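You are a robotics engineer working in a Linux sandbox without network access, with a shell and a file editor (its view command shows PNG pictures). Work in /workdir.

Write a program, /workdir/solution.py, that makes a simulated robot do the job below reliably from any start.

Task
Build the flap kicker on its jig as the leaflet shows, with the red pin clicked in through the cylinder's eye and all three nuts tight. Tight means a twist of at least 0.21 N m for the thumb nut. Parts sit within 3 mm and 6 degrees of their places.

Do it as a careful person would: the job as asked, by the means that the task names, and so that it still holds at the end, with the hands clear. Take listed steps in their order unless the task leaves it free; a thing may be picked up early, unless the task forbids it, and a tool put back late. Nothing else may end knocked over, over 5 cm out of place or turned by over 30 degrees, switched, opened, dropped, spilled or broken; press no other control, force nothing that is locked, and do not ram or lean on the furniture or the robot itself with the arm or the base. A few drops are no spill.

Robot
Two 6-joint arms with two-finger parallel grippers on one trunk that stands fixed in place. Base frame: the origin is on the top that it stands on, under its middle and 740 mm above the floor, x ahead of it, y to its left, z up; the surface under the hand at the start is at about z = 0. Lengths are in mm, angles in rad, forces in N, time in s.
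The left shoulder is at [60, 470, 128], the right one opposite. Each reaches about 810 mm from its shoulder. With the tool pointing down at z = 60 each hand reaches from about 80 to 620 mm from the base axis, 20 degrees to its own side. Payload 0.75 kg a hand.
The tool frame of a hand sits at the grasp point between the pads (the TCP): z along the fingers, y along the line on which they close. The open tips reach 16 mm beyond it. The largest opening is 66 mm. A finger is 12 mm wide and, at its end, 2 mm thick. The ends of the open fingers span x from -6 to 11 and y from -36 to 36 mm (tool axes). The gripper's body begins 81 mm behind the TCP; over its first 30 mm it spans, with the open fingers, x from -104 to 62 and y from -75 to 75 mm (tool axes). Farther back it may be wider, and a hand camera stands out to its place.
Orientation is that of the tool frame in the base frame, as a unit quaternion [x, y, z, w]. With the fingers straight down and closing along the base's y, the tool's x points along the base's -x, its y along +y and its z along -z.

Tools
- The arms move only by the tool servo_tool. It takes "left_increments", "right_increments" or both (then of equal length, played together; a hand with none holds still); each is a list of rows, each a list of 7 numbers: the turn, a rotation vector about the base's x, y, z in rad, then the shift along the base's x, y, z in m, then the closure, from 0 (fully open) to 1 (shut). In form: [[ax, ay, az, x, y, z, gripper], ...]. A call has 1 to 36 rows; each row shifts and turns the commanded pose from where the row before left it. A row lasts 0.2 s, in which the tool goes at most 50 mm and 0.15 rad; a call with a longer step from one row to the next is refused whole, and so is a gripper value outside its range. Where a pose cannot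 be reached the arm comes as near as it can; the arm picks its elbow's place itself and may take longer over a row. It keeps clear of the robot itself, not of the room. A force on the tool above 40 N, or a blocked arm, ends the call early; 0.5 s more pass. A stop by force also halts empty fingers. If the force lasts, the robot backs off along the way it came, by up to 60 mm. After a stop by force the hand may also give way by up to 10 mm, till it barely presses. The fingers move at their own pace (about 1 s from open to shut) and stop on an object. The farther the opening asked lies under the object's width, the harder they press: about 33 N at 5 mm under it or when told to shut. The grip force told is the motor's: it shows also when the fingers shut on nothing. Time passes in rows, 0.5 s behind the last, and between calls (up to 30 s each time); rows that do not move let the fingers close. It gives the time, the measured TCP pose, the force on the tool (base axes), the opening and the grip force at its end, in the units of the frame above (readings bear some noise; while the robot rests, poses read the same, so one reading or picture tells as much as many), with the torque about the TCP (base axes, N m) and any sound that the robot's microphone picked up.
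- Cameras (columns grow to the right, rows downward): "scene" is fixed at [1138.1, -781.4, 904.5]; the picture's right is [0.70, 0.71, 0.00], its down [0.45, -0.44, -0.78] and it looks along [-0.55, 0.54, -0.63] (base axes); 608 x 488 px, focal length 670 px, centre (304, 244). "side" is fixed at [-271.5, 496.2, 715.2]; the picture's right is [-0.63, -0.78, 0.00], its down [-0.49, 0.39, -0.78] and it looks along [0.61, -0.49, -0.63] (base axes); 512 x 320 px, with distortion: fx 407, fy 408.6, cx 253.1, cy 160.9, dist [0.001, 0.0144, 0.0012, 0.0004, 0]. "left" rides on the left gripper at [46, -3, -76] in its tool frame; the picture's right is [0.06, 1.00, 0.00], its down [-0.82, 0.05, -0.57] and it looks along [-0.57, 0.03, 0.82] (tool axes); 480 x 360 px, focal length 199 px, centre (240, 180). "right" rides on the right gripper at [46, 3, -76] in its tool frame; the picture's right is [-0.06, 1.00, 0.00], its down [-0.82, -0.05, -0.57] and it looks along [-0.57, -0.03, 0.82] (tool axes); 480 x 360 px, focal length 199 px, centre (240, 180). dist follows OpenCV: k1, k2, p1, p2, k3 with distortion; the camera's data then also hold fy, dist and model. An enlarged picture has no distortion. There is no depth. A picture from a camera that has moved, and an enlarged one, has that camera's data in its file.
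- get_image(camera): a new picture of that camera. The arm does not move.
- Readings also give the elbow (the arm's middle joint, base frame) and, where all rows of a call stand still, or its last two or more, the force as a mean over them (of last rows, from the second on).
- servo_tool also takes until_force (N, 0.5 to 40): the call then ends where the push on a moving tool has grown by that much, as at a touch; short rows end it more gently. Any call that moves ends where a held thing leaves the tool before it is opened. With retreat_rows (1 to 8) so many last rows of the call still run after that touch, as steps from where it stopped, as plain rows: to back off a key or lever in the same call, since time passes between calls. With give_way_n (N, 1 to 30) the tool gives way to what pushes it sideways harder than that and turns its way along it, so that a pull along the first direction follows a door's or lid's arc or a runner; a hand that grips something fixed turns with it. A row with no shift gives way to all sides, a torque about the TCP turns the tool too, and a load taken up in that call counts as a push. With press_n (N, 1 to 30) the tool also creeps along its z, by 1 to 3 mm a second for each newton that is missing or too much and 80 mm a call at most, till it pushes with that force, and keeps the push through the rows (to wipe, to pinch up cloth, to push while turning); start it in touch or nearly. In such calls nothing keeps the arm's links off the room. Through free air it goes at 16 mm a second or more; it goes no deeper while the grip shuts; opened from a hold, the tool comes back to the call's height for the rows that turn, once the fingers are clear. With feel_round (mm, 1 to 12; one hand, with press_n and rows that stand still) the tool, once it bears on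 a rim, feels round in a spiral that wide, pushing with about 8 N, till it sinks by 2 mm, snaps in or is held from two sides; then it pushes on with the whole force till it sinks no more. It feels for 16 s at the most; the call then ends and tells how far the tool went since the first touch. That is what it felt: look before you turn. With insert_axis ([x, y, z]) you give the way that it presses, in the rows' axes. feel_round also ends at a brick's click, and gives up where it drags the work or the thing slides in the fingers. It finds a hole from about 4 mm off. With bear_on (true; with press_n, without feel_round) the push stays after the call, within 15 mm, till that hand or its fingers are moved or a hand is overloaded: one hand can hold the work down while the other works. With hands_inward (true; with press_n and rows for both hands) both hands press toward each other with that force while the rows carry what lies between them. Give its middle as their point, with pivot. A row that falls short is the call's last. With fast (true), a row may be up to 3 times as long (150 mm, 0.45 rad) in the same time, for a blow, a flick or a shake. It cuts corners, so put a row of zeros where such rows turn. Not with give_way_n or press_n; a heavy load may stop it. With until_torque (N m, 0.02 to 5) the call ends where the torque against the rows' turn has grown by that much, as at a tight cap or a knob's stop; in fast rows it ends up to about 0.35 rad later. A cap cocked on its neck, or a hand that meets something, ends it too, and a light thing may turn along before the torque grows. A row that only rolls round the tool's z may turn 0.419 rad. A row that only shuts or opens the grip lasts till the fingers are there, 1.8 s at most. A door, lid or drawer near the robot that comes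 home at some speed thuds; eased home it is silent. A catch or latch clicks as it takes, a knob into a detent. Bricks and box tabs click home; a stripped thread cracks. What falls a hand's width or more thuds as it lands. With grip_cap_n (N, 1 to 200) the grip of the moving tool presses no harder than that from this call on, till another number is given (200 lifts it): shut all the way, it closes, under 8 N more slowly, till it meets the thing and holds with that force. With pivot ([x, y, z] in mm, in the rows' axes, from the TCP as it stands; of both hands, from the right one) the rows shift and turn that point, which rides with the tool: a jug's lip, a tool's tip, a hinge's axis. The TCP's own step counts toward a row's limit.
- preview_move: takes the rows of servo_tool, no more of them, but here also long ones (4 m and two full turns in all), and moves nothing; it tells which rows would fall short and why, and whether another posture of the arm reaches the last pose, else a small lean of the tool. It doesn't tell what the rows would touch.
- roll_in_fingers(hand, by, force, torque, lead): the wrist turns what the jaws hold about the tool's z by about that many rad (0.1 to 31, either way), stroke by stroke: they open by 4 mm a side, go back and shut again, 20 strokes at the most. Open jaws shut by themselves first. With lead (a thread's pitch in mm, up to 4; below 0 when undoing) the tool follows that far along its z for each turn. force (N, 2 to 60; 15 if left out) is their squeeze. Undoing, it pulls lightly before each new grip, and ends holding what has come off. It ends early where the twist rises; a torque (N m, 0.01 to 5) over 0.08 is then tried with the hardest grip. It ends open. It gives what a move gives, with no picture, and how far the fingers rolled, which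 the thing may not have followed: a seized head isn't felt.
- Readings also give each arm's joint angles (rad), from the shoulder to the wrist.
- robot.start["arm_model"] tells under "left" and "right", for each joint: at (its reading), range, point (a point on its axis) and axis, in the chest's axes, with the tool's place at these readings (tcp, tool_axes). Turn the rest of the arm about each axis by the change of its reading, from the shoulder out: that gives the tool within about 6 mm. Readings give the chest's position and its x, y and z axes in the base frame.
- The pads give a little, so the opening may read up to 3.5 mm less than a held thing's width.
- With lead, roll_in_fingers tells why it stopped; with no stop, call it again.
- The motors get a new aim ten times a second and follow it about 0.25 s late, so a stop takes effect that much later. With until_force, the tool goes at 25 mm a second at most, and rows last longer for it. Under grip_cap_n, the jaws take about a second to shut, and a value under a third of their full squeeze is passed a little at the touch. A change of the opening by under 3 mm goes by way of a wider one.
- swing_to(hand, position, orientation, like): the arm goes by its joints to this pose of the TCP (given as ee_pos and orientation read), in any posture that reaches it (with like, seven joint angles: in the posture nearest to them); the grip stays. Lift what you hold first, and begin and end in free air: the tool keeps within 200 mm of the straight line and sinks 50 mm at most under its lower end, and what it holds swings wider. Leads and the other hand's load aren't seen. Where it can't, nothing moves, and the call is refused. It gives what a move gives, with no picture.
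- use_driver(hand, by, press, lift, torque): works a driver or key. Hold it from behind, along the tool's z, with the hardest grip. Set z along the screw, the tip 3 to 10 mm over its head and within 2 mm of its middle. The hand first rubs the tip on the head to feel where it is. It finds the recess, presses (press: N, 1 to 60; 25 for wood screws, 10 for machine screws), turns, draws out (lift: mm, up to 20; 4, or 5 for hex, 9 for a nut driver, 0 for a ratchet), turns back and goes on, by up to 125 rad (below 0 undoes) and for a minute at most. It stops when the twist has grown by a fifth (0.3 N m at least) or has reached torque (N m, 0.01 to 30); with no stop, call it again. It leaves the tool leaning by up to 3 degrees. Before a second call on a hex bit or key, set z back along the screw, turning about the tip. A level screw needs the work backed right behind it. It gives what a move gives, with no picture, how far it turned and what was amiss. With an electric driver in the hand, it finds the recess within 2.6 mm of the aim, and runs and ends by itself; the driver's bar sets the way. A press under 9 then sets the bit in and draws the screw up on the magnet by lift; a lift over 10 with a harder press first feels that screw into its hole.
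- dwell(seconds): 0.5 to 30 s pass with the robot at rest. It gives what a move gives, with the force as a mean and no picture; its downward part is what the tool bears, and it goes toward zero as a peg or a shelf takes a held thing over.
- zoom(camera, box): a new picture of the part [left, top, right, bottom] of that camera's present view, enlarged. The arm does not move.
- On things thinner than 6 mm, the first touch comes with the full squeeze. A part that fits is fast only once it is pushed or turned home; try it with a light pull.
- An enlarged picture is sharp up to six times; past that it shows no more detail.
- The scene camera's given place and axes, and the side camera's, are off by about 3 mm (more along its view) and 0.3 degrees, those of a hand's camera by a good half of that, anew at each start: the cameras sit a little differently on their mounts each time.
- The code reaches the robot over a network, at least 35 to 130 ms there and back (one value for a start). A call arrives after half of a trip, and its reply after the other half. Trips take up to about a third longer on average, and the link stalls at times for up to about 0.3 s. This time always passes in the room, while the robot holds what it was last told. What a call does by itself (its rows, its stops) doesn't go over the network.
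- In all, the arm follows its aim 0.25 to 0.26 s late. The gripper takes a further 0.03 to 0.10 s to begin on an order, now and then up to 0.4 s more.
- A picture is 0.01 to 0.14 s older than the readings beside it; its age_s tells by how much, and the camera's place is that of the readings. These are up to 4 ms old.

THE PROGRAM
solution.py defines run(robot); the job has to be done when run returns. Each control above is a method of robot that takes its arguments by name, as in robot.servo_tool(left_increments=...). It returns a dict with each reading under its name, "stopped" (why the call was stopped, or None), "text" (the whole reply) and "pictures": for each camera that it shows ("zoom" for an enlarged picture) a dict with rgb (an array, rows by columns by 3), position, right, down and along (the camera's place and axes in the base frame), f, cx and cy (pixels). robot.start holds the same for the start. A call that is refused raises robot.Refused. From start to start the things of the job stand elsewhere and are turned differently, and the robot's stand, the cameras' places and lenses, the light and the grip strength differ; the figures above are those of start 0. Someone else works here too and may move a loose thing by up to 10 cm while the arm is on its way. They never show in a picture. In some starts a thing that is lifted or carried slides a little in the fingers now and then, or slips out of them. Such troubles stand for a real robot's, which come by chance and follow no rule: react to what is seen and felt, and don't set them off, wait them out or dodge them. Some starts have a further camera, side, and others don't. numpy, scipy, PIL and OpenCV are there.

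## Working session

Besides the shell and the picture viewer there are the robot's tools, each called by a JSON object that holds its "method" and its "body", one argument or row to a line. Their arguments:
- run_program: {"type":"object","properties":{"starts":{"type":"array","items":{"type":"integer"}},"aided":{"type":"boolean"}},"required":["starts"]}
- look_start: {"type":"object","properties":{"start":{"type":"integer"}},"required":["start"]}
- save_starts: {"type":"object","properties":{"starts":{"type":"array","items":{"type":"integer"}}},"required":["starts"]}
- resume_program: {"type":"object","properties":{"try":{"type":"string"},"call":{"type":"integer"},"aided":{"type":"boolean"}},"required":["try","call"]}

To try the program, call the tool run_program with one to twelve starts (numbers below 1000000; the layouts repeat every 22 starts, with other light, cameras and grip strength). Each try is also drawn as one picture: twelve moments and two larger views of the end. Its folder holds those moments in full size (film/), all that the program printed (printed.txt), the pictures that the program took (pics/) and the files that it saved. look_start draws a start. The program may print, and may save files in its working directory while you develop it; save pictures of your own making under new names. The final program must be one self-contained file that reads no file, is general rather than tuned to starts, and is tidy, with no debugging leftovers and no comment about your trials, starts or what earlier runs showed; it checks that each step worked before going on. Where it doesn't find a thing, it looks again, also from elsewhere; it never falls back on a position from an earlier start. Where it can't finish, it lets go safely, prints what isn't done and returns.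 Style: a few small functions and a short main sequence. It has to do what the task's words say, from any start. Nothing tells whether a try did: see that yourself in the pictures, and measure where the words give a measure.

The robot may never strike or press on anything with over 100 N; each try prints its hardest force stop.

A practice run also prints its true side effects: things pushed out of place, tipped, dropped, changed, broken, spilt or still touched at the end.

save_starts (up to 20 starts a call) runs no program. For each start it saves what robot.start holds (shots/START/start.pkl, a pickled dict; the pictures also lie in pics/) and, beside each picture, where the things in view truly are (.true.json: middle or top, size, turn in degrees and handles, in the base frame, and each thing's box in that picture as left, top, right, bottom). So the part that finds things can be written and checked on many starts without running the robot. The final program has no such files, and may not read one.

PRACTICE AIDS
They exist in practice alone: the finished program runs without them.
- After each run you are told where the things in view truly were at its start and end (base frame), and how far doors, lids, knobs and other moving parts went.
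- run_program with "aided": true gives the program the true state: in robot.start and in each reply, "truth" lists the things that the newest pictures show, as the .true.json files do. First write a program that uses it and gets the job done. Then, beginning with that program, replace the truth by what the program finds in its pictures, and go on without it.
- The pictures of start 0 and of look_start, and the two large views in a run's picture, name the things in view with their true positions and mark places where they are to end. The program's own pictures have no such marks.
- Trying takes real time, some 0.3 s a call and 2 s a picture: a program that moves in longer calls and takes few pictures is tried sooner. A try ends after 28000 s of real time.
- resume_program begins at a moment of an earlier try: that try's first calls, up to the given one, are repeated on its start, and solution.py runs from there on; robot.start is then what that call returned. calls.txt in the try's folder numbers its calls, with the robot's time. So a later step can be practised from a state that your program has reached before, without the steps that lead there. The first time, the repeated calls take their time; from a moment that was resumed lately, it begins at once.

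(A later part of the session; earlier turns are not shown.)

```bash
cd /workdir; ls; ls src dev; wc -l solution.py src/*; cmp solution.py dev/v041.py && echo same
```

```text
dev
pics
runs
shots
solution.py
src
start0
dev:
__pycache__
ba.py
ba_init.py
ba_out.pkl
ba_pts.py
ba_run.py
build.sh
cal0.pkl
calib_d.py
ed.py
geo.py
harness.py
jigs.pkl
jigsearch_g.py
kin.py
lab.py
lab2.py
lab3.py
leaflet_mosaic.png
lg.sh
lib0.py
load.py
m.py
main.py
meas.py
meas2.py
meas3.py
mont.py
old
pc.py
res.sh
resume.py
spy.py
sum.sh
t_bolt.py
t_cmp.py
t_col.py
t_cov.py
t_cov2.py
t_cross.py
t_det.py
t_det2.py
t_expo.py
t_foot.py
t_found.py
t_held.py
t_held2.py
t_held3.py
t_j.py
t_j2.py
t_j3.py
t_loose.py
t_mast.py
t_mast2.py
t_mast3.py
t_mast4.py
t_mc.py
t_mos.py
t_oor.py
t_pl.py
t_pl2.py
t_pl3.py
t_plan.py
t_play.py
t_play2.py
t_play3.py
t_rear.py
t_self.py
t_share.py
t_spot.py
t_spot2.py
t_stop.py
t_survey.py
t_thru.py
t_thru2.py
t_tw.py
tight.py
tight2.py
truth.py
upto.py
v0.py
v034.py
v041.py
whole.py

src:
10_geometry.py
20_shapes.py
30_arm.py
40_vision.py
50_plan.py
60_calib.py
65_parts.py
70_world.py
75_grips.py
78_look.py
80_handling.py
85_fasten.py
90_run.py
  1719 solution.py
   161 src/10_geometry.py
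   205 src/20_shapes.py
   176 src/30_arm.py
   199 src/40_vision.py
   152 src/50_plan.py
    74 src/60_calib.py
   122 src/65_parts.py
   110 src/70_world.py
    68 src/75_grips.py
   176 src/78_look.py
   143 src/80_handling.py
    96 src/85_fasten.py
    50 src/90_run.py
  3451 total
same
```

```bash
cd /workdir; cat src/50_plan*; cat src/60_calib* | head -150
```

```text
# ---------------------------------------------------------------- keeping clear

def skin(solid, pitch):
    """Points on the surface of a solid that is given as two rings of corners, one above the other."""
    low, high = np.split(np.array(solid, float), 2)
    rings = np.linspace(low, high, int(norm(high - low, axis=1).max() / pitch) + 2)
    return np.vstack([np.linspace(a, b, int(norm(b - a) / pitch) + 2)[1:]
                      for ring in rings for a, b in zip(ring, np.roll(ring, -1, 0))])


def box_skin(x0, x1, y, z0, z1, pitch=14):
    """Points on the sides and the front end of a box."""
    corners, front = rectangle(x0, x1, -y, y), np.mgrid[x0:x1:pitch, -y:y:pitch].reshape(2, -1).T
    return np.r_[skin(np.r_[at_height(corners, z0), at_height(corners, z1)], pitch), at_height(front, z1)]


HAND_BODY = np.vstack([box_skin(-28, 28, 82, -105, -68), box_skin(28, 68, 28, -100, -66),
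                       box_skin(-118, -28, 33, -140, -88), box_skin(-42, 42, 52, -230, -120, 40)])
ELBOW_TO_WRIST = box_skin(-40, 40, 40, 0, FOREARM, 50)
DICE = np.random.default_rng(0)
NEVER = 1000  # the cost of a pose that collides or is out of reach
MAST, MAST_RADIUS = shift(z=113) @ turn(Y, -0.33), 34  # in the robot's frame; the mast leans back along this z


@functools.lru_cache
def hand_points(*openings):
    points = [HAND_BODY]
    for opening, side in itertools.product(openings, (1, -1)):
        lower, upper = finger_corners(opening, side)
        points += [skin(lower, 7), skin(upper[:8], 10)]
    return np.vstack(points)


class Room:
    """Height maps of what stands on the table, grown by margins, and what it costs to be within each.

    The mast hangs over the table, so it is kept apart from the maps; base is the robot's pose.
    """
    MARGINS, COSTS, CELL, HALF = (2, 4, 8, 14, 24), (NEVER, 4, 1.5, 0.6, 0.2), 2, 1000

    def __init__(self, placed, base):
        self.to_mast, count = inv(base @ MAST), 2 * self.HALF // self.CELL
        height = np.full((count, count), -99, np.float32)
        for shape, T in placed:
            for solid, planes in zip(shape.solids, shape.planes):
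                corners, planes = carry(T, solid), planes @ inv(T)
                (i0, j0), (i1, j1) = self.cells(corners.min(0)), self.cells(corners.max(0)) + 1
                xy = np.moveaxis(np.mgrid[i0:i1, j0:j1], 0, -1) * self.CELL - self.HALF
                up = planes[:, Z] + 1e-7
                z = -(xy @ planes[:, :2].T + planes[:, 3]) / up
                top, bottom = z[..., up > 0].min(-1), z[..., up < 0].max(-1)
                height[i0:i1, j0:j1] = np.maximum(height[i0:i1, j0:j1], np.where(top > bottom, top, -99))
        self.maps = np.array([cv2.dilate(height, cv2.getStructuringElement(cv2.MORPH_ELLIPSE, (m | 1, m | 1))) + m
                              for m in self.MARGINS]).reshape(len(self.MARGINS), -1)

    def cells(self, points):
        return ((np.clip(points[..., :2], -self.HALF, self.HALF - 4) + self.HALF) / self.CELL + 0.5).astype(int)

    def heights(self, xy):
        """How high things stand at these places."""
        return np.maximum(self.maps[1, self.cells(xy) @ (2 * self.HALF // self.CELL, 1)] - self.MARGINS[1], 0)

    def crowding(self, points):
        """What it costs to have these points where they are; there is one cost for each set of points."""
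        cells, z = self.cells(points) @ (2 * self.HALF // self.CELL, 1), points[..., Z]
        a, b, along = np.moveaxis(carry(self.to_mast, points), -1, 0)
        gap = np.sqrt((a * a + b * b + np.minimum(along, 0) ** 2).min(-1)) - MAST_RADIUS
        near = (z < self.maps[:, cells]).any(-1) | np.greater.outer(self.MARGINS, gap)
        return np.tensordot(self.COSTS, near, 1) + NEVER * (z < 1).any(-1)


def strain(arm, tools, leeway=0.0):
    """How awkward the arm's postures are for these tool poses.

    The hand should keep off the arm's own foot, the wrist off the axis of the waist, and the arm away from postures
    in which something went wrong.
    """
    q, foot = arm.joints(tools), carry(arm.base, (SHOULDER[X], arm.side * SHOULDER[Y], 47))
    slack = np.minimum(q - LOWEST, HIGHEST - q)
    cramp = (158, 158, 222) - norm(carry(tools, [(0, 36, -45), (0, -36, -45), (-12, 0, -177)]) - foot, axis=-1)
    overhead = 90 - norm((carry(tools, (0, 0, -WRIST)) - foot)[..., :2], axis=-1)
    shunning = sum(np.exp(-np.square((q - bad) / (0.3, 0.3, 0.3, 0.5, 0.4, 1)).sum(-1)) for bad in arm.shunned)
    return (np.exp(-np.maximum(slack, 0) / 0.15).sum(-1) + 0.12 * q[..., 5] ** 2 + 0.5 * q[..., 3] ** 2
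            + 0.7 * np.maximum(cramp.max(-1), 0) + 0.3 * np.maximum(overhead, 0) + 4 * shunning
            + NEVER * (slack < -leeway).any(-1))


def rate(arm, tools, room, points):
    """The cost of each tool pose: its posture, and how close these points of the hand come to anything."""
    cost = strain(arm, tools)
    for part in np.array_split(np.flatnonzero(cost < NEVER), len(tools) // 300 + 1):
        elbows = arm.base @ links(arm.joints(tools[part]), arm.side)[0]
        cost[part] += room.crowding(carry(tools[part], points)) + room.crowding(carry(elbows, ELBOW_TO_WRIST))
    return cost


def travel(arm, tool, room, load=np.zeros((0, 3))):
    """Takes the hand, and the points of its load, to a pose on the lowest route that is clear."""
    goal, points = arm.joints(tool), np.vstack([hand_points(max(arm.opening, (1 - arm.closure) * FULL_OPENING)), load])

    def crowding(path):
        elbows, _, tools = (arm.base @ T for T in links(path + arm.offsets, arm.side))
        return room.crowding(carry(tools, points)) + room.crowding(carry(elbows, ELBOW_TO_WRIST))

    def route(height, detour=None):
        top = max(arm.tool()[Z, 3], tool[Z, 3]) + height
        vias = [arm.joints(shift(z=max(0, top - T[Z, 3])) @ T) for T in (arm.tool(), tool)]
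        if detour is not None:
            vias.insert(1, np.mean(vias, 0) + detour)
        knots = [arm.q, *np.clip(vias, np.minimum(LOWEST, np.minimum(arm.q, goal)), HIGHEST), goal]
        path = np.vstack([np.linspace(a, b, int(abs(b - a).max() / 0.03) + 1) for a, b in zip(knots, knots[1:])])
        return crowding(path).sum() + 0.02 * len(path), knots[1:]

    heights = (-999, 0, 30, 60, 100, 150, 240)
    routes = [route(height) for height in heights]
    if min(cost for cost, _ in routes) >= NEVER:
        routes += [route(DICE.choice(heights), DICE.normal(0, (0.4, 0.3, 0.3, 0.3, 0.3, 0.8))) for _ in range(80)]
    arm.go(*min(routes, key=lambda pair: pair[0])[1])


def attitudes(headings, pitches, rolls=(0,)):
    """Tool attitudes: the fingers point down, tipped ahead by pitch and sideways by roll (degrees)."""
    h, p, r = np.transpose(list(itertools.product(headings, pitches, rolls))) * DEGREE
    return turn(Z, h) @ turn(Y, -p) @ turn(X, r) @ DOWN


SIGHT_LINE = np.array([-0.22, 0, 0.975])  # in the tool's frame: the middle of the camera's free view


def viewpoint(arm, target, distance, room, extra=lambda tools: 0):
    """A good tool pose for looking at a point, from straight above if it can be had."""
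    tools = attitudes(range(0, 360, 15), range(-30, 50, 10), range(-40, 41, 10))
    sight = tools[:, :3, :3] @ SIGHT_LINE
    tools[:, :3, 3] = target - distance * sight - tools[:, :3, :3] @ arm.mount[:3, 3]
    cost = strain(arm, tools) + 12 * (1 + sight[:, Z]) + 0.7 * abs(arm.joints(tools) - arm.q).max(1) + extra(tools)
    few = np.argsort(cost)[:200]
    cost = cost[few] + 3 * (rate(arm, tools[few], room, hand_points(arm.opening)) - strain(arm, tools[few]))
    if cost.min() >= NEVER:
        raise Trouble(f"the {arm.name} hand cannot look at {np.round(target)}")
    return tools[few[cost.argmin()]]


def look_at(arm, target, distance, room, extra=lambda tools: 0):
    """Turns the hand's camera on a point, from another posture if the arm is stopped on its way."""
    for _ in range(3):
        try:
            return travel(arm, viewpoint(arm, target, distance, room, extra), room)
        except Trouble:
            arm.shunned.append(arm.q)
            arm.reset(arm.q)


# ---------------------------------------------------------------- calibration

JIG = jig_shape()
JIG_MIDDLE = np.array([55, 0, 30])
TILT = 0.003  # how far the direction of a calibrated camera may be off


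def find_mount(arm):
    """Finds where the camera sits on the hand from where it sees the open fingers."""
    picture = Picture(arm, arm.robot.start["pictures"][arm.name])
    fingers = gripper_shape(arm.opening)
    fingers.planes = []
    T, found, _ = fit(fingers, arm.tool(), picture, [TILT] * 3 + [3] * 3, (6, 4, 2, 1, 0.5, 0.5), about=picture.place)
    if found > 0.6:
        arm.mount = arm.first_mount = inv(T) @ picture.place


def sight_jig(picture, span, turns):
    """Where the jig shows that the camera really stood, and how sure that is; None if it is not seen."""
    view = TopView([picture], (-span - 30, -span - 175), (span + 180, span + 175), 2 + span // 150)
    score, T = view.search(JIG, shift(), turns, norm(view.xy, axis=-1) < span)
    T, found, information = fit(JIG, T, picture, [0.05] * 3 + [15] * 3, (5, 4, 3, 2, 1.5, 1, 0.7, 0.7),
                                [(picture.gripper, picture.tool)], picture.place)
    if found < 0.45:
        return None
    doubt = inv(information + 1e-6 * np.eye(6)) + np.diag(np.square([0.0017] * 3 + [0.4] * 3))
    return picture.q, inv(T) @ picture.place, np.linalg.cholesky(inv(doubt)).T


def adjust(arm, sightings):
    """Fits the arm's base, its joints' offsets and its camera's mount to sightings of the jig."""
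    spread = np.array([0.002, 0.002, 1, 500, 500, 1] + [1e-4, 0.007, 0.007, 0.05, 0.05, 0.05] + [TILT] * 3 + [0.7] * 3)

    def misses(x):
        arm.base, arm.offsets, arm.mount = to_pose(x[:6]), x[6:12], arm.first_mount @ to_pose(x[12:])
        return np.concatenate([x / spread] + [weight @ to_vector(inv(arm.tool(q) @ arm.mount) @ place)
                                              for q, place, weight in sightings])

    guess = np.r_[to_vector(arm.base), arm.offsets, to_vector(inv(arm.first_mount) @ arm.mount)]
    scale = np.minimum(spread, [0.02] * 3 + [9] * 3 + [1] * 12)
    result = least_squares(misses, guess, x_scale=scale, loss="soft_l1", f_scale=2, max_nfev=25)
    return norm(misses(result.x)[18:].reshape(-1, 6), axis=1)


def unseen_room(arm):
    return Room([(unseen_shape(), shift()), (robot_shape(), arm.base)], arm.base)


def calibrate(arm):
    """Looks at the jig from several postures to learn where it stands and how the arm errs."""
    room = unseen_room(arm)
    for aside in (0, 150, -150):
        look_at(arm, JIG_MIDDLE + (0, aside, 0), 450, room)
        first = sight_jig(snap(arm, JIG_MIDDLE + [(0, aside, 0)], 300), 250, range(-40, 41, 4))
        if first:
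            break
    else:
        raise Trouble("the jig is not to be seen")
    adjust(arm, [first])
    pictures, room = [], unseen_room(arm)
    for _ in range(9):
        def sameness(tools):
            seen = np.array([first[0]] + [picture.q for picture in pictures])
            return -5 * norm((arm.joints(tools)[:, None] - seen) * (3, 1.5, 1, 1, 0.5, 0.2), axis=-1).min(1)

        look_at(arm, JIG_MIDDLE, 330, room, sameness)
        pictures.append(snap(arm, JIG.corners(), 10))
        sightings = [s for s in (sight_jig(picture, 40, range(-6, 7, 2)) for picture in pictures) if s]
        misses = adjust(arm, sightings or [first])
        if np.sum(misses < 5) >= 4:
            return
    raise Trouble(f"the {arm.name} arm's views of the jig do not agree")
```

```bash
cd /workdir; cat src/30_arm.py src/70_world.py src/78_look.py
```

```text
# ---------------------------------------------------------------- arms

SHOULDER, UPPER_ARM, FOREARM, WRIST = (60, 470, 127.9), (59.55, 0, 300), 300, 199.7
LOWEST = np.array([-2.4, -1.2, 0.65, -1.9, 0.3, -2.95])
HIGHEST = np.array([2.4, 1.18, 2.75, 1.9, 2.12, 2.95])
FRICTION = np.array([4, 12, 5, 1.5, 1.2, 5]) / 1000  # how far each joint trails its motor's aim
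FULL_OPENING = 66
DOWN = turn(Y, np.pi)
PAD = np.array([3, 0, 11])  # the middle of the fingertips' pads, in the tool's frame


def links(q, side):
    """The frames of the elbow, the wrist and the tool at these joint angles."""
    q = np.moveaxis(q, -1, 0)
    shoulder = shift(*np.multiply(SHOULDER, (1, side, 1))) @ turn(Z, -side * q[0]) @ turn(Y, q[1])
    elbow = shoulder @ shift(*UPPER_ARM) @ turn(Y, q[2])
    wrist = elbow @ shift(z=FOREARM) @ turn(Z, -side * q[3]) @ turn(Y, q[4])
    return elbow, wrist, wrist @ shift(z=WRIST) @ turn(Z, -side * q[5])


def joints_for(T, side):
    """The joint angles for tool poses. Out of reach, the elbow is stretched past its limit."""
    x, y, z = np.moveaxis(T[..., :3, 3] - WRIST * T[..., :3, 2] - np.multiply(SHOULDER, (1, side, 1)), -1, 0)
    upper, crook = norm(UPPER_ARM), np.arctan2(UPPER_ARM[X], UPPER_ARM[Z])
    bend = np.arccos(np.clip((x * x + y * y + z * z - upper ** 2 - FOREARM ** 2) / (2 * upper * FOREARM), -1, 0.98))
    waist = np.arctan2(y, x)
    rise = np.arctan2(np.hypot(x, y), z) - np.arctan2(FOREARM * np.sin(bend), upper + FOREARM * np.cos(bend))
    M = turn(Y, -rise - bend) @ turn(Z, -waist) @ T
    return np.stack([-side * waist, rise - crook, bend + crook, -side * np.arctan2(M[..., 1, 2], M[..., 0, 2]),
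                     np.arccos(np.clip(M[..., 2, 2], -1, 1)), -side * np.arctan2(M[..., 2, 1], -M[..., 2, 0])], -1)


def finger_corners(opening, side):
    """The lower and the upper solid of one gripper finger, in the tool's frame."""
    tip = at_height(rectangle(-1.65, 8.4, 0.3, 1.6), 16.4)
    middle = at_height(rectangle(-18, 18, 4.6, 21), -28)
    root = at_height(rectangle(-28, 26, 6, 36), -48)
    top = at_height(rectangle(-28, 26, 6, 40), -80)
    place = lambda *rings: (np.vstack(rings) + (0, opening / 2, 0)) * (1, side, 1)
    return place(tip, middle), place(middle, root, top)


def gripper_shape(opening):
    """The fingers, with the edges that the hand's own camera sees against the table."""
    shape = Shape(1.5)
    for side in (1, -1):
        for solid in finger_corners(opening, side):
            shape.hull(solid)
        a, b, c, d, e = (np.array([(8.37, 0.3, 16.39), (-1.65, 0.3, 16.39), (-17.75, 4.69, -30),
                                   (8.37, 1.62, 16.39), (16.6, 19.85, -25)]) + (0, opening / 2, 0)) * (1, side, 1)
        for line in ((a, b), (b, c), (d, e)):
            shape.line(*line)
    return shape


def sag(q):
    """How far ahead of each joint its motor has to aim to bear the arm's weight."""
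    elbow, wrist, tool = (T[X, 3] for T in links(q * (0, 1, 1, 1, 1, 1), 1))
    hand, forearm = tool - wrist, wrist - elbow + 0.3 * (tool - wrist)
    return -np.array([0, 53 * (elbow - SHOULDER[X]) + 32 * forearm, 34 * forearm, 0, 40 * hand, 0]) / 1e6


class Arm:
    """One arm: what it has learned about its own errors, where it is, and how it moves.

    A motor's aim is the wanted angle, plus the sag, a learned bias, and the friction in the joint's heading.
    """

    def __init__(self, robot, name):
        self.robot, self.name, self.side = robot, name, 1 if name == "left" else -1
        self.base, self.offsets, self.bias = shift(-250), np.zeros(6), np.zeros(6)
        self.sounds, self.shunned = "", []
        self.read(robot.start)
        self.mount = self.first_mount = inv(self.tool()) @ self.base @ camera_place(robot.start["pictures"][name])
        self.closure, self.parked, self.took = 0.0, False, None
        self.aim, self.heading, self.wanted = self.slack(self.q), np.zeros(6), self.q
        self.reset(self.q)

    def read(self, reply):
        tool = links(np.delete(reply[self.name + "_joint angles"], 2), self.side)[-1]
        tool[:3, 3] = reply[self.name + "_ee_pos"]
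        self.q, self.opening = joints_for(tool, self.side), reply[self.name + "_gripper_width"]
        self.reply = reply
        self.sounds += reply.get("heard", "")

    def tool(self, q=None):
        return self.base @ links((self.q if q is None else q) + self.offsets, self.side)[-1]

    def joints(self, tool):
        return joints_for(inv(self.base) @ tool, self.side) - self.offsets

    def slack(self, q):
        """The aim at which the motors just bear the arm's weight in this posture."""
        return q + sag(q) + self.bias

    def reset(self, q):
        """In free air: sets the motors' aim outright, so that it is known again."""
        tool = links(q + sag(q), self.side)[-1]
        attitude = Rotation.from_matrix(tool[:3, :3]).as_quat()
        with suppress(self.robot.Refused):
            self.read(self.robot.swing_to(hand=self.name, position=tool[:3, 3].tolist(),
                                          orientation=attitude.tolist(), like=np.insert(q, 2, 0).tolist()))
            self.aim, self.heading, self.wanted = q + sag(q), np.zeros(6), self.q

    def send(self, aims, **options):
        """Leads the motors' aim through these joint angles."""
        self.parked = False
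        for first in range(0, len(aims), 36):
            poses = links(np.vstack([self.aim, aims[first:first + 36]]), self.side)[-1]
            rows = [np.r_[to_vector(b @ inv(a))[:3], (b - a)[:3, 3] / 1000, self.closure].tolist()
                    for a, b in zip(poses, poses[1:])]
            try:
                reply = self.robot.servo_tool(**{self.name + "_increments": rows}, **options)
            except self.robot.Refused as refusal:
                raise Trouble(f"a move of the {self.name} arm was refused: {refusal}")
            self.read(reply)
            self.aim = aims[first:first + 36][-1]
            if reply["stopped"] or "out of reach" in reply["text"]:
                self.aim, self.heading, self.wanted = self.slack(self.q), np.zeros(6), self.q
                raise Trouble(f"the {self.name} arm was stopped: {reply['stopped'] or 'out of reach'}")

    def follow(self, path, learn=0.0, **options):
        """Passes through joint angles, and takes this share of the miss at the end into the bias."""
        aims, last = [], self.q
        for q in path:
            moved = abs(q - last) > 0.0018
            self.heading, last = np.where(moved, np.sign(q - last), self.heading), np.where(moved, q, last)
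            aims.append(self.slack(q) + self.heading * FRICTION)
        self.wanted = path[-1]
        self.send(aims, **options)
        self.bias = np.clip(self.bias + learn * (self.wanted - self.q), -0.03, 0.03)

    def go(self, *vias):
        """Moves along straight lines in joint space, easing in and out."""
        knots = np.vstack([self.q, *vias])
        dense = np.vstack([np.linspace(a, b, 20) for a, b in zip(knots, knots[1:])])
        tools = self.tool(dense)
        effort = np.maximum(norm(np.diff(tools[:, :3, 3], axis=0), axis=1) / 34,
                            norm(np.diff(tools[:, :3, :3], axis=0), axis=(1, 2)) / 0.16)
        done = np.r_[0, np.cumsum(effort + 1e-9)]
        pace = np.ones(int(done[-1]) + 4)
        pace[:2], pace[-2:] = (0.3, 0.7), (0.5, 0.2)
        self.follow(np.stack([np.interp(np.cumsum(pace) / pace.sum() * done[-1], done, q) for q in dense.T], 1), 0.4)

    def glide(self, tool, step=3, learn=0.0, **options):
        """Moves along a straight line to a pose close by, so many mm in each row."""
        start = self.tool(self.wanted)
        way = to_vector(inv(start) @ tool)
        rows = int(max(norm(way[3:]) / step, norm(way[:3]) / 0.04)) + 1
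        self.follow([self.joints(start @ to_pose(way * (k + 1) / rows)) for k in range(rows)], learn, **options)

    def approach(self, tools):
        """In free air: passes through poses on one line, and learns from each how far it trails."""
        for k, tool in enumerate(tools):
            self.glide(tool, 3 if k else 8, learn=max(0.4, 0.75 - 0.2 * k))

    def wiggle(self):
        """Circles with the wrist, whose joints have the least friction."""
        angles = np.arange(18)[:, None] * np.pi / 3
        waves = np.cos(angles * (0, 0, 0, 1, 1, 0.6) + (0, 0, 0, 0, np.pi / 2, 0)) * (0, 0, 0, 1, 1, 1.2)
        self.send([*(self.aim + np.linspace(0.007, 0.018, 18)[:, None] * waves), self.aim])

    def miss(self, tool):
        """How far the fingertips are from where this pose has them."""
        return carry(self.tool(), PAD) - carry(tool, PAD)

    def rise(self, height):
        self.go(np.clip(self.joints(shift(z=height) @ self.tool()), LOWEST - 0.1, HIGHEST + 0.05))

    def grip(self, opening, move=True):
        """Sets the fingers' opening, now or along with the next move."""
        self.closure = float(np.clip(1 - opening / FULL_OPENING, 0, 1))
        if move:
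            self.send([self.aim] * 3)


# ---------------------------------------------------------------- the bench

PARKED = np.array([0.1, -0.55, 2.0, 0, 1.6, 0])
REST, REST_TOP = rest_shape(), 18
LEVELS = (0, 10.5, REST_TOP, LOWER_TOP - 2, 46, UPPER_TOP, STUD_TOP)  # the heights at which a part may land
TILES = [(80, 290), (120, 110), (310, 120), (500, 140), (500, 400), (290, 390), (410, 570), (220, 570)]
OUTSKIRTS = [(-10, 130), (620, 300), (590, 560)]  # beyond the survey's tiles: where a dropped part may roll


class Bench:
    """The two arms and all that is known to stand on the table."""

    def __init__(self, robot):
        self.arms = [Arm(robot, "right"), Arm(robot, "left")]
        self.parts, self.scenery = leaflet_steps(), []

    def things(self, without=None):
        """The shapes, with their poses, of all that stands still."""
        return [(JIG, shift()), (robot_shape(), self.arms[0].base), *self.scenery,
                *((part.kind.shape, part.pose) for part in self.parts if part.pose is not None and part is not without)]

    def assembly(self, without=None):
        """The jig and the parts that are fitted, as one shape."""
        shape = Shape()
        shape.include(JIG, shift())
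        for part in self.parts:
            if part.fitted and part is not without:
                shape.include(part.kind.shape, part.pose)
        return shape

    def room(self, without=None):
        return Room(self.things(without), self.arms[0].base) if self.scenery else unseen_room(self.arms[0])

    def clashes(self, part, pose):
        """Whether a part at this pose would reach deep into something else, or is the jig's own lower plate."""
        if part.kind is PLATE and PLATE.apart(pose, shift(z=LOWER_TOP - 8)) < 20:
            return True
        return any(shape.contains(carry(inv(T) @ pose, part.kind.skin), -4.5).any() for shape, T in self.things(part))

    def heard(self, sound):
        return any(sound in arm.sounds for arm in self.arms)

    def park(self, arm):
        if not arm.parked:
            travel(arm, arm.tool(PARKED), self.room())
            arm.reset(PARKED)
            arm.parked = True

    def use(self, arm):
        """Gets the other arm out of this one's way."""
        self.park(self.arms[arm is self.arms[0]])


def survey(bench, arm):
    """Pictures of the arm's half of the table."""
    bench.use(arm)
    pictures, room = [], bench.room()
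    for x, y in TILES:
        middle = carry(arm.base, (x, y * arm.side, 0))
        look_at(arm, middle, 480, room, lambda tools: 4 * abs(tools[:, Y, X]))
        pictures.append(snap(arm, middle + at_height(circle(180), 0)))
    return pictures


def table_view(bench, pictures):
    x, y = bench.arms[0].base[:2, 3]
    return TopView(pictures, (x - 60, y - 680), (x + 740, y + 680))


def spot_scenery(bench, view):
    """Finds the leaflet, the plate on its rest and the pin block, which the hands have to keep clear of."""
    leaflet, block = leaflet_shape(), block_shape()
    bench.scenery.append((leaflet, view.search(leaflet, shift(), range(-25, 26), view.xy[..., X] > 190)[1]))
    spot_parts(bench, view, [PLATE], REST_TOP)
    bench.scenery += [(REST, part.pose) for part in bench.parts if part.kind is PLATE and part.pose is not None]
    score, T = view.search(block, shift(), range(0, 90, 6), bench.room().heights(view.xy) == 0)
    if score > 1.1:
        bench.scenery.append((block, T))


def spot_parts(bench, view, kinds, height=0):
    """Gives poses to the parts of these kinds that rest in the view the way they come, the best matches first."""
    while True:
        free, matches = bench.room().heights(view.xy) == 0, []
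        for kind, part in {part.kind: part for part in bench.parts if part.pose is None and part.kind in kinds}.items():
            score, T = view.search(kind.shape, shift(z=height) @ kind.rests[0], kind.yaws(kind.rests[0]), free)
            if score > kind.least_score:
                matches.append((score, T, part))
        if not matches:
            return
        _, T, part = max(matches, key=lambda match: match[0])
        part.pose, part.last_seen = T, carry(T, part.kind.middle)


def get_bearings(bench):
    """Calibrates both arms on the jig and finds everything on the table."""
    pictures = []
    for arm in bench.arms:
        find_mount(arm)
    for arm in bench.arms:
        arm.base = bench.arms[0].base
        bench.use(arm)
        calibrate(arm)
        pictures += survey(bench, arm)
    view = table_view(bench, pictures)
    spot_scenery(bench, view)
    for kinds in ([CYLINDER], [FINGER], [PIN], [BUSH, ROLLER, NUT, SLEEVE]):
        spot_parts(bench, view, kinds)


# ---------------------------------------------------------------- looking closely

SURE_MARGIN = 0.2  # a find whose merit is not this far above the least may be a look-alike


def refine(picture, shape, T, spread, about, others, tries=()):
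    """Fits a shape near this pose; gives its pose and the share of its edges that were found.

    The fit also starts from two poses aside in each of the directions named by tries, and goes on so while that helps.
    """
    steps, best = [np.zeros(6)] + [sign * np.diag(spread)[k] for k in tries for sign in (1, -1)], (T, -1)
    for _ in range(5):
        fits = [fit(shape, about @ to_pose(step) @ inv(about) @ best[0], picture, spread, (3, 2.5, 2, 1.2, 0.7, 0.5),
                    [(picture.gripper, picture.tool), *others], about)[:2] for step in steps]
        which = np.argmax([found - 0.02 * step.any() for (_, found), step in zip(fits, steps)])
        if fits[which][1] < best[1] + 0.03:
            break
        best = fits[which]
        if which == 0:
            break
    return best


def snap_part(arm, kind, pose):
    return snap(arm, carry(pose, kind.skin), 12)


def see_loose(bench, arm, part, pose):
    """Where a part lies that should be near this pose, and the share of its edges that were found."""
    kind, picture, others = part.kind, snap_part(arm, part.kind, pose), bench.things(part)
    about, yaw = shift(*carry(pose, kind.middle)), 5 / kind.radius if len(kind.yaws(pose)) > 1 else 0.003
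    pose, found = refine(picture, kind.shape, pose, (0.003, 0.003, yaw, 4, 4, 0.8), about, others, (2, 3, 4))
    if found < kind.least_found + 0.15:
        tipped, more = refine(picture, kind.shape, pose, (0.12, 0.12, yaw, 4, 4, 5), about, others, range(6))
        sunk = max(0, -kind.bottom(tipped))
        if more > found + 0.15 and sunk < 3:
            return shift(z=sunk) @ tipped, more
    return pose, found


def see_held(arm, part, held, others=()):
    """The part's pose in the tool's frame, which may have changed from held."""
    tool, kind = arm.tool(), part.kind
    picture, about = snap_part(arm, kind, tool @ held), tool @ shift(*PAD)
    roll = 0.1 if kind is CYLINDER else 0.015  # its round barrel can roll between the pads
    pose, found = refine(picture, kind.shape, tool @ held, (roll, 0.07, 0.015, 2, 0.5, 2), about, others, (0, 1, 3, 5))
    if found < kind.least_found + 0.15:
        slid, more = refine(picture, kind.shape, pose, (3 * roll, 0.2, 0.05, 6, 1, 6), about, others, (1, 3, 5))
        pose, found = (slid, more) if more > found + 0.1 else (pose, found)
    if found < kind.least_found - 0.15:
        raise Trouble(f"the {kind.name} is not in the fingers as it should be")
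    return inv(tool) @ pose


def see_assembly(bench, arm, place, others=(), reach=70):
    """The pose at which the jig and the parts on it show from here; it tells the arm's remaining error."""
    picture = snap(arm, carry(place, at_height(circle(reach), 0)), 12)
    pose, found = refine(picture, bench.assembly(), shift(), [TILT] * 3 + [1.2] * 3, place, others)
    return pose if found > 0.3 else shift()


def shows_through(bench, part, pose, picture):
    """The share that still shows of the edges which a part at this pose would hide."""
    beneath, edges = Shape(), bench.assembly(part).seen_from(picture.place[:3, 3])
    beneath.edges = edges[~picture.shows(edges[:, :3], [(part.kind.shape, pose)])]
    return refine(picture, beneath, shift(), [TILT] * 3 + [1.2] * 3, pose, ())[1]


def see_seated(bench, arm, part):
    """Looks whether a part sits in its place, and how deep; if not, notes where it is, as far as that shows."""
    kind, places = part.kind, above(part.home, *np.arange(0, part.travel + 1, 6.5))
    picture = snap(arm, carry(np.array(places), kind.skin).reshape(-1, 3), 12)
    seen, found = max((refine(picture, kind.shape, T, (0.02, 0.02, 0.01, 1.2, 1.2, 3), shift(*carry(T, kind.middle)),
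                              bench.things(part), (5,)) for T in places), key=lambda pair: pair[1])
    if kind is PLATE and shows_through(bench, part, seen, picture) > 0.45:
        found = 0  # that was the lower plate, which has the same outline
    place = shift(z=np.clip((seen - part.home)[Z, 3], 0, part.travel)) @ part.home
    part.fitted = found > kind.least_found and abs(carry(seen - place, kind.skin) / (3.5, 3.5, 6)).max() < 1
    part.pose = place if part.fitted else seen if found > kind.least_found + 0.05 else None
    part.last_seen = part.home[:3, 3]


def look_down(bench, place, distance):
    """Brings the nearer hand's camera over a place; gives that arm."""
    arm = bench.arms[int(carry(inv(bench.arms[0].base), place)[Y] > 0)]
    bench.use(arm)
    arm.grip(FULL_OPENING, move=False)
    look_at(arm, place, distance, bench.room())
    return arm


def inspect(bench, part):
    see_seated(bench, look_down(bench, carry(part.home, part.kind.middle), 140 + part.kind.radius), part)


def inspect_fitted(bench):
    """Looks whether a falling part has knocked others out of their places, as far as they lie open."""
    fitted = [part for part in bench.parts if part.fitted]
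    for part in fitted if all(part.kind is not PLATE for part in fitted) else ():
        spots = carry(part.pose, part.kind.shape.spots)
        if np.mean(bench.room(part).heights(spots) > spots[:, Z].max()) < 0.3:
            inspect(bench, part)
            if part.pose is not None and part.kind.apart(part.pose, part.home) < 10:
                part.pose, part.fitted = part.home, True


def exposure(bench, part, pose, picture):
    """The share of a part's edges that nothing else would hide at this pose."""
    edges = part.kind.shape.seen_from(carry(inv(pose), picture.place[:3, 3]))
    return picture.shows(carry(pose, edges[:, :3]), bench.things(part)).mean()


def guesses_in(bench, part, picture, xy, reach):
    """The likeliest poses of a part near a place, in any rest and on any flat surface there, with their scores."""
    kind, guesses, distinct = part.kind, [], []
    view = TopView([picture], xy - reach - kind.radius, xy + reach + kind.radius)
    flats = Room([thing for thing in bench.things(part) if thing[0] in (JIG, REST, PLATE.shape)], bench.arms[0].base)
    supports = cv2.dilate(flats.heights(view.xy), np.ones((int(kind.radius / view.cell) | 1,) * 2))
    floors = np.where(norm(view.xy - xy, axis=-1) < reach, bench.room(part).heights(view.xy), np.inf)
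    for level in LEVELS:
        allowed = (floors < level + 3) & (level < supports + 3)
        for rest in kind.rests if allowed.sum() > 200 else ():
            guesses += view.matches(kind.shape, shift(z=level) @ rest, kind.yaws(rest), allowed)
    for score, T in sorted(guesses, key=lambda guess: -guess[0]):
        if score > 0.7 * kind.least_score and all(kind.apart(T, other) > 0.4 * kind.radius for _, other in distinct):
            distinct.append((score, T))
        if len(distinct) == 10:
            break
    return distinct


def find_around(bench, part, place, reach, leads=()):
    """Seeks a part near a place, and looks closely at each guess and its twin; gives the best merit and pose."""
    kind, merit, pose = part.kind, 0, None
    arm = look_down(bench, place, 150 + 1.3 * reach + kind.radius / 2)
    picture = snap(arm, place + at_height(circle(reach + kind.radius), 0))
    guesses = guesses_in(bench, part, picture, place[:2], reach) + [(0.8 * kind.least_score, T) for T in leads]
    for score, T in guesses:
        if merit < 0.85 + 0.4 * score:
            T, found = see_loose(bench, arm, part, T)
            if found > 0.5 and kind.apart(T, T @ kind.twin) > 1 and kind.bottom(T @ kind.twin) > kind.bottom(T) - 3:
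                T, found = max((T, found), see_loose(bench, arm, part, T @ kind.twin), key=lambda pair: pair[1])
            found *= min(1, 1.4 * exposure(bench, part, T, picture))
            found -= 0.15 * sum(kind.apart(T, lead) < 10 for lead in part.false_leads)
            if found > kind.least_found and found + 0.4 * score > merit and not bench.clashes(part, T):
                merit, pose = found + 0.4 * score, T
    return merit, pose


def sweep(bench, part, places):
    """Looks for a part at one place after another until it is sure of it; gives the likeliest pose, or None."""
    finds = [(0, None)]
    for place in places:
        _, lead = find_around(bench, part, place + (*DICE.normal(0, 15, 2), 0), 180)
        if lead is not None:
            finds.append(find_around(bench, part, carry(lead, part.kind.middle) * (1, 1, 0), 40, [lead]))
            if finds[-1][0] > part.kind.least_found + 0.4 * part.kind.least_score + SURE_MARGIN:
                break
    return max(finds, key=lambda find: find[0])[1]


def search(bench, part):
    """Looks for a part: in its place if it was near that, around where it was last, then all over the table."""
    places = [carry(bench.arms[0].base, (x, y * side, 0)) for side in (1, -1) for x, y in TILES + OUTSKIRTS]
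    near = places[0] if part.last_seen is None else part.last_seen * (1, 1, 0)
    if norm(near[:2] - part.home[:2, 3]) < 80:
        inspect(bench, part)
    if part.pose is None:
        part.pose = sweep(bench, part, [near] + sorted(places, key=lambda place: norm(place - near)))
    if part.pose is None:
        part.false_leads, part.vain_searches = [], part.vain_searches + 1
        raise Trouble(f"the {part.kind.name} is not to be found")
    if JIG.contains(near[None], 80)[0] and not part.false_leads:
        inspect_fitted(bench)
```

```bash
cd /workdir; cat src/80_handling.py src/85_fasten.py src/90_run.py; cat dev/t_mast4.py; cat dev/lab3.py
```

```text
# ---------------------------------------------------------------- handling

def holds(arm, grip):
    return arm.closure == 1 and -4.5 < arm.opening - grip.width < 2.5


def pick(bench, part, move):
    """Takes a part up; gives its pose in the tool's frame."""
    arm, grip = move.arm, move.grip
    bench.use(arm)
    arm.grip(FULL_OPENING, move=False)
    travel(arm, move.pose @ grip.tool @ shift(z=-STAND_OFF), bench.room())
    pose, found = see_loose(bench, arm, part, move.pose)
    part.pose, part.last_seen = None, carry(move.pose, part.kind.middle)
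    if found < part.kind.least_found:
        raise Trouble(f"the {part.kind.name} is not where it was")
    tool = pose @ grip.tool
    arm.grip(grip.opening, move=False)
    arm.approach([tool @ shift(z=-gap) for gap in (24, 9, 0)])
    x, _, z = carry(inv(arm.tool()) @ tool, PAD) - PAD
    arm.grip(0)
    if not holds(arm, grip):
        raise Trouble(f"the fingers did not close on the {part.kind.name}")
    arm.took, part.false_leads = move, []
    lift_clear(arm, part)
    if not holds(arm, grip):
        raise Trouble(f"the {part.kind.name} slipped out")
    return shift(x, 0, z) @ inv(grip.tool)


def lift_clear(arm, part):
    """Lifts a held part straight up, off the table or out of its place."""
    top = carry(part.goal, part.kind.middle) + (0, 0, part.entry + HOVER)
    off = top - carry(arm.tool(), PAD)
    arm.rise(max(35, off[Z]) if norm(off[:2]) < 40 else 35)


def lower(arm, seat, height):
    """Lowers the hand from a height toward a pose, wiggling where it is held up; gives the height that is left."""
    while height > -3:
        height = max(height - 6, -3.5)
        arm.glide(shift(z=height) @ seat)
        left = arm.miss(seat)[Z]
        if left > max(height + 4, 2.5):
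            height = left - 4.5
            arm.glide(shift(z=height) @ seat)
            arm.wiggle()
            if arm.miss(seat)[Z] > left - 1.5:
                break
    return arm.miss(seat)[Z]


def let_go(arm):
    """Opens the fingers as far as there is room for."""
    arm.grip(arm.took.grip.opening - 1 if arm.took else arm.opening + 12)


def release(arm):
    """Opens the fingers and backs away."""
    let_go(arm)
    arm.wanted, arm.took = arm.q, None
    arm.glide(arm.tool() @ shift(z=-STAND_OFF), 10, learn=0.4)
    arm.grip(FULL_OPENING)


def set_down(bench, part, move, held):
    """Sets a held part down on the table."""
    arm = move.arm
    travel(arm, shift(z=25) @ move.place @ inv(held), bench.room(), carry(held, part.kind.skin))
    seat = move.place @ inv(see_held(arm, part, held))
    arm.approach(above(seat, 14, 6))
    arm.glide(shift(z=-2.5) @ seat)
    release(arm)
    part.last_seen = carry(move.place, part.kind.middle)
    if any(norm(rest[Z, :3] - move.place[Z, :3]) < 0.1 for rest in part.kind.rests) or part.kind.lathed:
        part.pose = move.place


def hangs(bench, arm, part, held, seat):
    """Whether a long part has tipped in the fingers, so that one end of it has not gone in."""
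    if part.kind.lathed:
        return False
    rise = arm.tool() @ see_held(arm, part, held, bench.things(part)) - seat @ held
    return carry(rise, part.kind.skin)[:, Z].max() > part.entry - 5


def insert(bench, part, move, held):
    """Brings a held part over its goal, lowers it in, lets go and looks whether it sits there."""
    arm, kind = move.arm, part.kind
    travel(arm, shift(z=part.entry + HOVER) @ move.place @ inv(held), bench.room(), carry(held, kind.skin))
    for _ in range(5):
        if not holds(arm, move.grip):
            raise Trouble(f"the {kind.name} slipped out")
        held = see_held(arm, part, held)
        error = see_assembly(bench, arm, move.place, [(kind.shape, arm.tool() @ held)], max(70, kind.radius))
        seat = error @ move.place @ inv(held)
        cost = strain(arm, seat, 0.12) + bench.room().crowding(carry(seat, hand_points(move.grip.width)))
        if cost >= NEVER and kind.apart(held, inv(move.grip.tool)) > 5:
            raise Trouble(f"the {kind.name} has slid too far in the fingers")
        arm.approach(above(seat, part.entry + 13, part.entry + 8, part.entry + 3.5))
        if lower(arm, seat, part.entry + 1) < part.leeway and not hangs(bench, arm, part, held, seat):
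            release(arm)
            return see_seated(bench, arm, part)
        arm.glide(shift(z=part.entry + HOVER) @ seat, 5)
    raise Trouble(f"the {kind.name} does not go in")


def move_part(bench, part):
    """Brings a part to its goal, or to a place from which it can be brought there."""
    part.false_leads.append(part.pose)  # until the fingers have closed on it
    move = choose_move(bench, part)
    held = pick(bench, part, move)
    (insert if move.final else set_down)(bench, part, move, held)


def put_back(bench, part, move):
    """Sets a part that is still in the fingers down where it was taken from."""
    arm, tool = move.arm, move.pose @ move.grip.tool
    lift_clear(arm, part)
    if arm.opening > 3:
        travel(arm, shift(z=30) @ tool, bench.room(), carry(inv(move.grip.tool), part.kind.skin))
        for height in range(24, -4, -3):
            arm.glide(shift(z=height) @ tool, learn=0.4 * (height > 15))
            if arm.miss(tool)[Z] > height + 3.5:
                break


def recover(bench, part):
    """After a mishap: puts back what a hand still holds, and gets that hand clear."""
    for arm in [arm for arm in bench.arms if not arm.parked]:
        arm.shunned.append(arm.q)
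        if arm.took and arm.opening > 3:
            with suppress(Trouble):
                put_back(bench, part, arm.took)
        if arm.took:
            part.last_seen = arm.tool()[:3, 3]
        with suppress(Trouble):
            let_go(arm)
            arm.rise(50)
        arm.took = None
        arm.reset(arm.q)


# ---------------------------------------------------------------- fastening

TWIST_RANGE = 2.85
TIGHT_READING = 0.21 + 0.09  # N m: the twist that counts as tight, plus the friction in the wrist
FIRM_READING = 0.45  # N m: no need to twist any harder


def come_over(bench, part, tip, opening, lean):
    """Brings a hand over a fitted part, pointing down; gives the arm and its pose with the fingertips' end at tip."""
    tools = tip @ attitudes(range(0, 360, 15), lean) @ shift(-3.4 * (opening == 0), 0, -16.4)
    room = bench.room(part)
    costs = [rate(arm, shift(z=3) @ tools, room, hand_points(opening)) + strain(arm, shift(z=STAND_OFF) @ tools)
             + 20 * (1 + tools[:, Z, Z]) + 0.3 * abs(arm.joints(tools) - arm.q).max(1) for arm in bench.arms]
    which, k = np.unravel_index(np.argmin(costs), np.shape(costs))
    arm = bench.arms[which]
    bench.use(arm)
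    arm.grip(FULL_OPENING, move=False)
    travel(arm, shift(z=STAND_OFF) @ tools[k], bench.room())
    tool = see_assembly(bench, arm, part.pose) @ tools[k]
    arm.grip(opening)
    return arm, tool


def press_pin(bench, part):
    """Presses the pin's head down with the shut fingers until it snaps in."""
    arm, tool = come_over(bench, part, part.home @ shift(z=16), 0, (0, 10))
    arm.approach(above(tool, part.travel + 20, part.travel + 11))
    for height in range(part.travel + 4, -20, -4):
        arm.glide(shift(z=height) @ tool)
        if arm.miss(tool)[Z] - height > (13 if bench.heard("snap") else 18):
            break
    left = arm.miss(tool)[Z]
    arm.glide(shift(z=STAND_OFF) @ tool, 10)
    arm.grip(FULL_OPENING)
    see_seated(bench, arm, part)
    if not bench.heard("snap") or left > 3:
        raise Trouble("the pin has not clicked in")
    part.fastened = True


def twist(arm, angle, **options):
    """Rolls the hand about its fingers to this angle of its range, clockwise from above."""
    aims = np.tile(arm.aim, (int(abs(-arm.side * angle - arm.aim[5]) / 0.4) + 1, 1))
    aims[:, 5] = np.linspace(arm.aim[5], -arm.side * angle, len(aims) + 1)[1:]
    arm.send(aims, **options)


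def grip_nut(arm, tool, angle, push=0):
    """Rolls the open fingers back to this angle, and shuts them on the nut with the hand at this pose."""
    arm.grip(40)
    twist(arm, angle)
    arm.follow([np.r_[arm.joints(tool)[:5], -arm.side * angle]], learn=0.3)
    arm.grip(0)
    if not 24 < arm.opening < 32:
        raise Trouble("the fingers did not close on the nut")
    arm.send([arm.slack(arm.joints(shift(z=-push) @ arm.tool()))])


def spin_nut(bench, part):
    """Runs a nut down its thread in strokes of the wrist until it meets resistance."""
    arm, tool = come_over(bench, part, part.home @ shift(z=4), 40, (0,))
    height = (part.pose - part.home)[Z, 3]
    arm.approach(above(tool, height + 22, height + 9, height))
    for stroke in range(11):
        grip_nut(arm, shift(z=max(0, height - 1.1 * stroke)) @ tool, -TWIST_RANGE, 3 if stroke < 2 else 0.5)
        try:
            twist(arm, TWIST_RANGE, until_torque=0.2)
        except Trouble:
            break
    release(arm)
    arm.reset(arm.q)


def tighten_nut(bench, part):
    """Runs a nut down, then turns it on in small steps until it is firm or the fingers slip on it."""
    spin_nut(bench, part)
    arm, tool = come_over(bench, part, part.home @ shift(z=4), 40, (0,))
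    arm.approach(above(tool, 22, 9, 0))
    start, reading = np.clip(-arm.side * arm.q[5], -TWIST_RANGE, 0.5), 0
    for _ in range(3):
        grip_nut(arm, tool, start)
        grasp = arm.tool()
        for angle in start + np.arange(0.1, 2, 0.1):
            twist(arm, angle)
            reading = max(reading, arm.reply[arm.name + "_ft_torque"][Z])
            if reading > FIRM_READING or norm((arm.tool() - grasp)[:2, 3]) > 2.5:
                break
        if reading > TIGHT_READING + 0.05:
            break
    release(arm)
    see_seated(bench, arm, part)
    if reading < TIGHT_READING or not part.fitted or (part.pose - part.home)[Z, 3] > 5:
        raise Trouble("the nut is not tight")
    part.fastened = True


# ---------------------------------------------------------------- the job

MOST_TRIES, MOST_VAIN_SEARCHES = 30, 4


def do_step(bench, part):
    """Finds, fits or fastens a part, whichever is due. After a mishap it has to be found anew."""
    try:
        if part.pose is None:
            search(bench, part)
        elif not part.fitted:
            move_part(bench, part)
        else:
            (press_pin if part.kind is PIN else tighten_nut)(bench, part)
    except Trouble as trouble:
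        print(f"{trouble}; looking again")
        part.pose, part.fitted = None, False
        recover(bench, part)


def next_part(bench):
    """The first part in the leaflet's order that is not done, or another of its kind while that one is lost."""
    left = [part for part in bench.parts if not part.done]
    return min((part for part in left if part.kind is left[0].kind), key=lambda part: part.vain_searches, default=None)


def build(bench):
    """Works on one part after another until all are done."""
    while part := next_part(bench):
        if part.tries == MOST_TRIES or part.vain_searches == MOST_VAIN_SEARCHES:
            raise Trouble(f"the {part.kind.name} could not be fitted")
        if part.tries == 0:
            for arm in bench.arms:
                arm.shunned = []
        part.tries += 1
        do_step(bench, part)


def run(robot):
    bench = Bench(robot)
    try:
        get_bearings(bench)
        build(bench)
    except Trouble as trouble:
        print(f"Giving up: {trouble}")
    for arm in bench.arms:
        with suppress(Trouble):
            bench.park(arm)
    left = [part.kind.name for part in bench.parts if not part.done]
    print("Not done: " + ", ".join(left) if left else "The flap kicker is built.")
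exec(open('/workdir/dev/load.py').read())
import glob,re
H=hand_points(66); nh=len(H); M=inv(MAST)
def gap(q,sd):
    e,_,T=links(q,sd); P=carry(M,np.vstack([carry(T,H),carry(e,ELBOW_TO_WRIST)])); d=norm(P[:,:2],axis=1)+1000*(P[:,2]<0); k=d.argmin()
    return int(d[k]),(H[k].round().astype(int).tolist() if k<nh else 'fore'),P[k].round().astype(int).tolist()
for f in sorted(glob.glob('runs/044_start*/calls.pkl')):
    C=pickle.load(open(f,'rb')); print(f)
    for k,(name,kw,r,t) in enumerate(C):
        if not isinstance(r,dict) or name not in('servo_tool','swing_to'): continue
        h='left' if 'left_increments' in kw or kw.get('hand')=='left' else 'right'; sd=1 if h=='left' else -1
        m=re.search(r"row (\d+): ([^;]*); short by ([\d.]+) mm",r['text'])
        if m:
            q=np.delete(r[h+'_joint angles'],2); print(' ',k,h[0],f"{m[1]}/{len(kw[h+'_increments'])}",m[2][-12:],m[3],np.round(r[h+'_ee_pos']),q.round(1),gap(q,sd))
import sys; sys.path.insert(0,'/workdir/dev')
from spy import *
SETS=[[((-88,28),1),((-80,-150),1)],[((-85,-40),1),((-80,150),0)],[((-88,70),0),((-60,-90),1)],[((-88,-10),0),((-70,70),1)]]
def run(robot):
    robot=install(robot)
    rng=np.random.default_rng(int(abs(robot.start['left_ee_pos'][0])*1000+abs(robot.start['right_ee_pos'][1])*77))
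    main.print=lambda *a: (L('PRINT',*a),print(str(a[0])[:70]))
    try:
        bench=Bench(robot); main.get_bearings(bench); base=bench.arms[0].base
        spots=SETS[int(os.getcwd().split('start')[-1].split('/')[0])%4 if 'start' in os.getcwd() else int(rng.integers(4))]
        for part,(xy,r) in zip(bench.parts[8:],spots):
            S.part=bench.parts.index(part)
            if part.pose is None: continue
            r=min(r,1) if r!=2 else 0
            room=bench.room(without=part); best=None
            for arm in bench.arms:
                take,poses=grip_costs(arm,NUT,part.pose,room,40)
                for yaw in rng.permutation(12)[:6]*30 if r else [0]:
                    put,places=grip_costs(arm,NUT,base@shift(*xy)@turn(Z,yaw*DEGREE)@NUT.rests[r],room,40); k=np.argmin(take+put)
                    if best is None or take[k]+put[k]<best[0]: best=(take[k]+put[k],Move(arm,NUT.grips[k],poses[k],places[k],False))
            print('place',xy,r,'cost',round(best[0],1),best[1].arm.name)
            if best[0]>NEVER: continue
            try: set_down(bench,part,best[1],pick(bench,part,best[1]))
            except Trouble as t: print('setup',t); part.pose=None; recover(bench,part)
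            part.pose,part.last_seen,part.false_leads=None,carry(base,(60,40*np.sign(xy[1]),0)),[]; t0=S.t
            while not part.fitted and part.tries<6 and robot.n<650 and part.vain_searches<1:
                part.tries+=1; main.do_step(bench,part)
            print('  fitted',part.fitted,'tries',part.tries,'t',round(S.t-t0))
    except Exception: print(traceback.format_exc()[-400:])
    finish()
```

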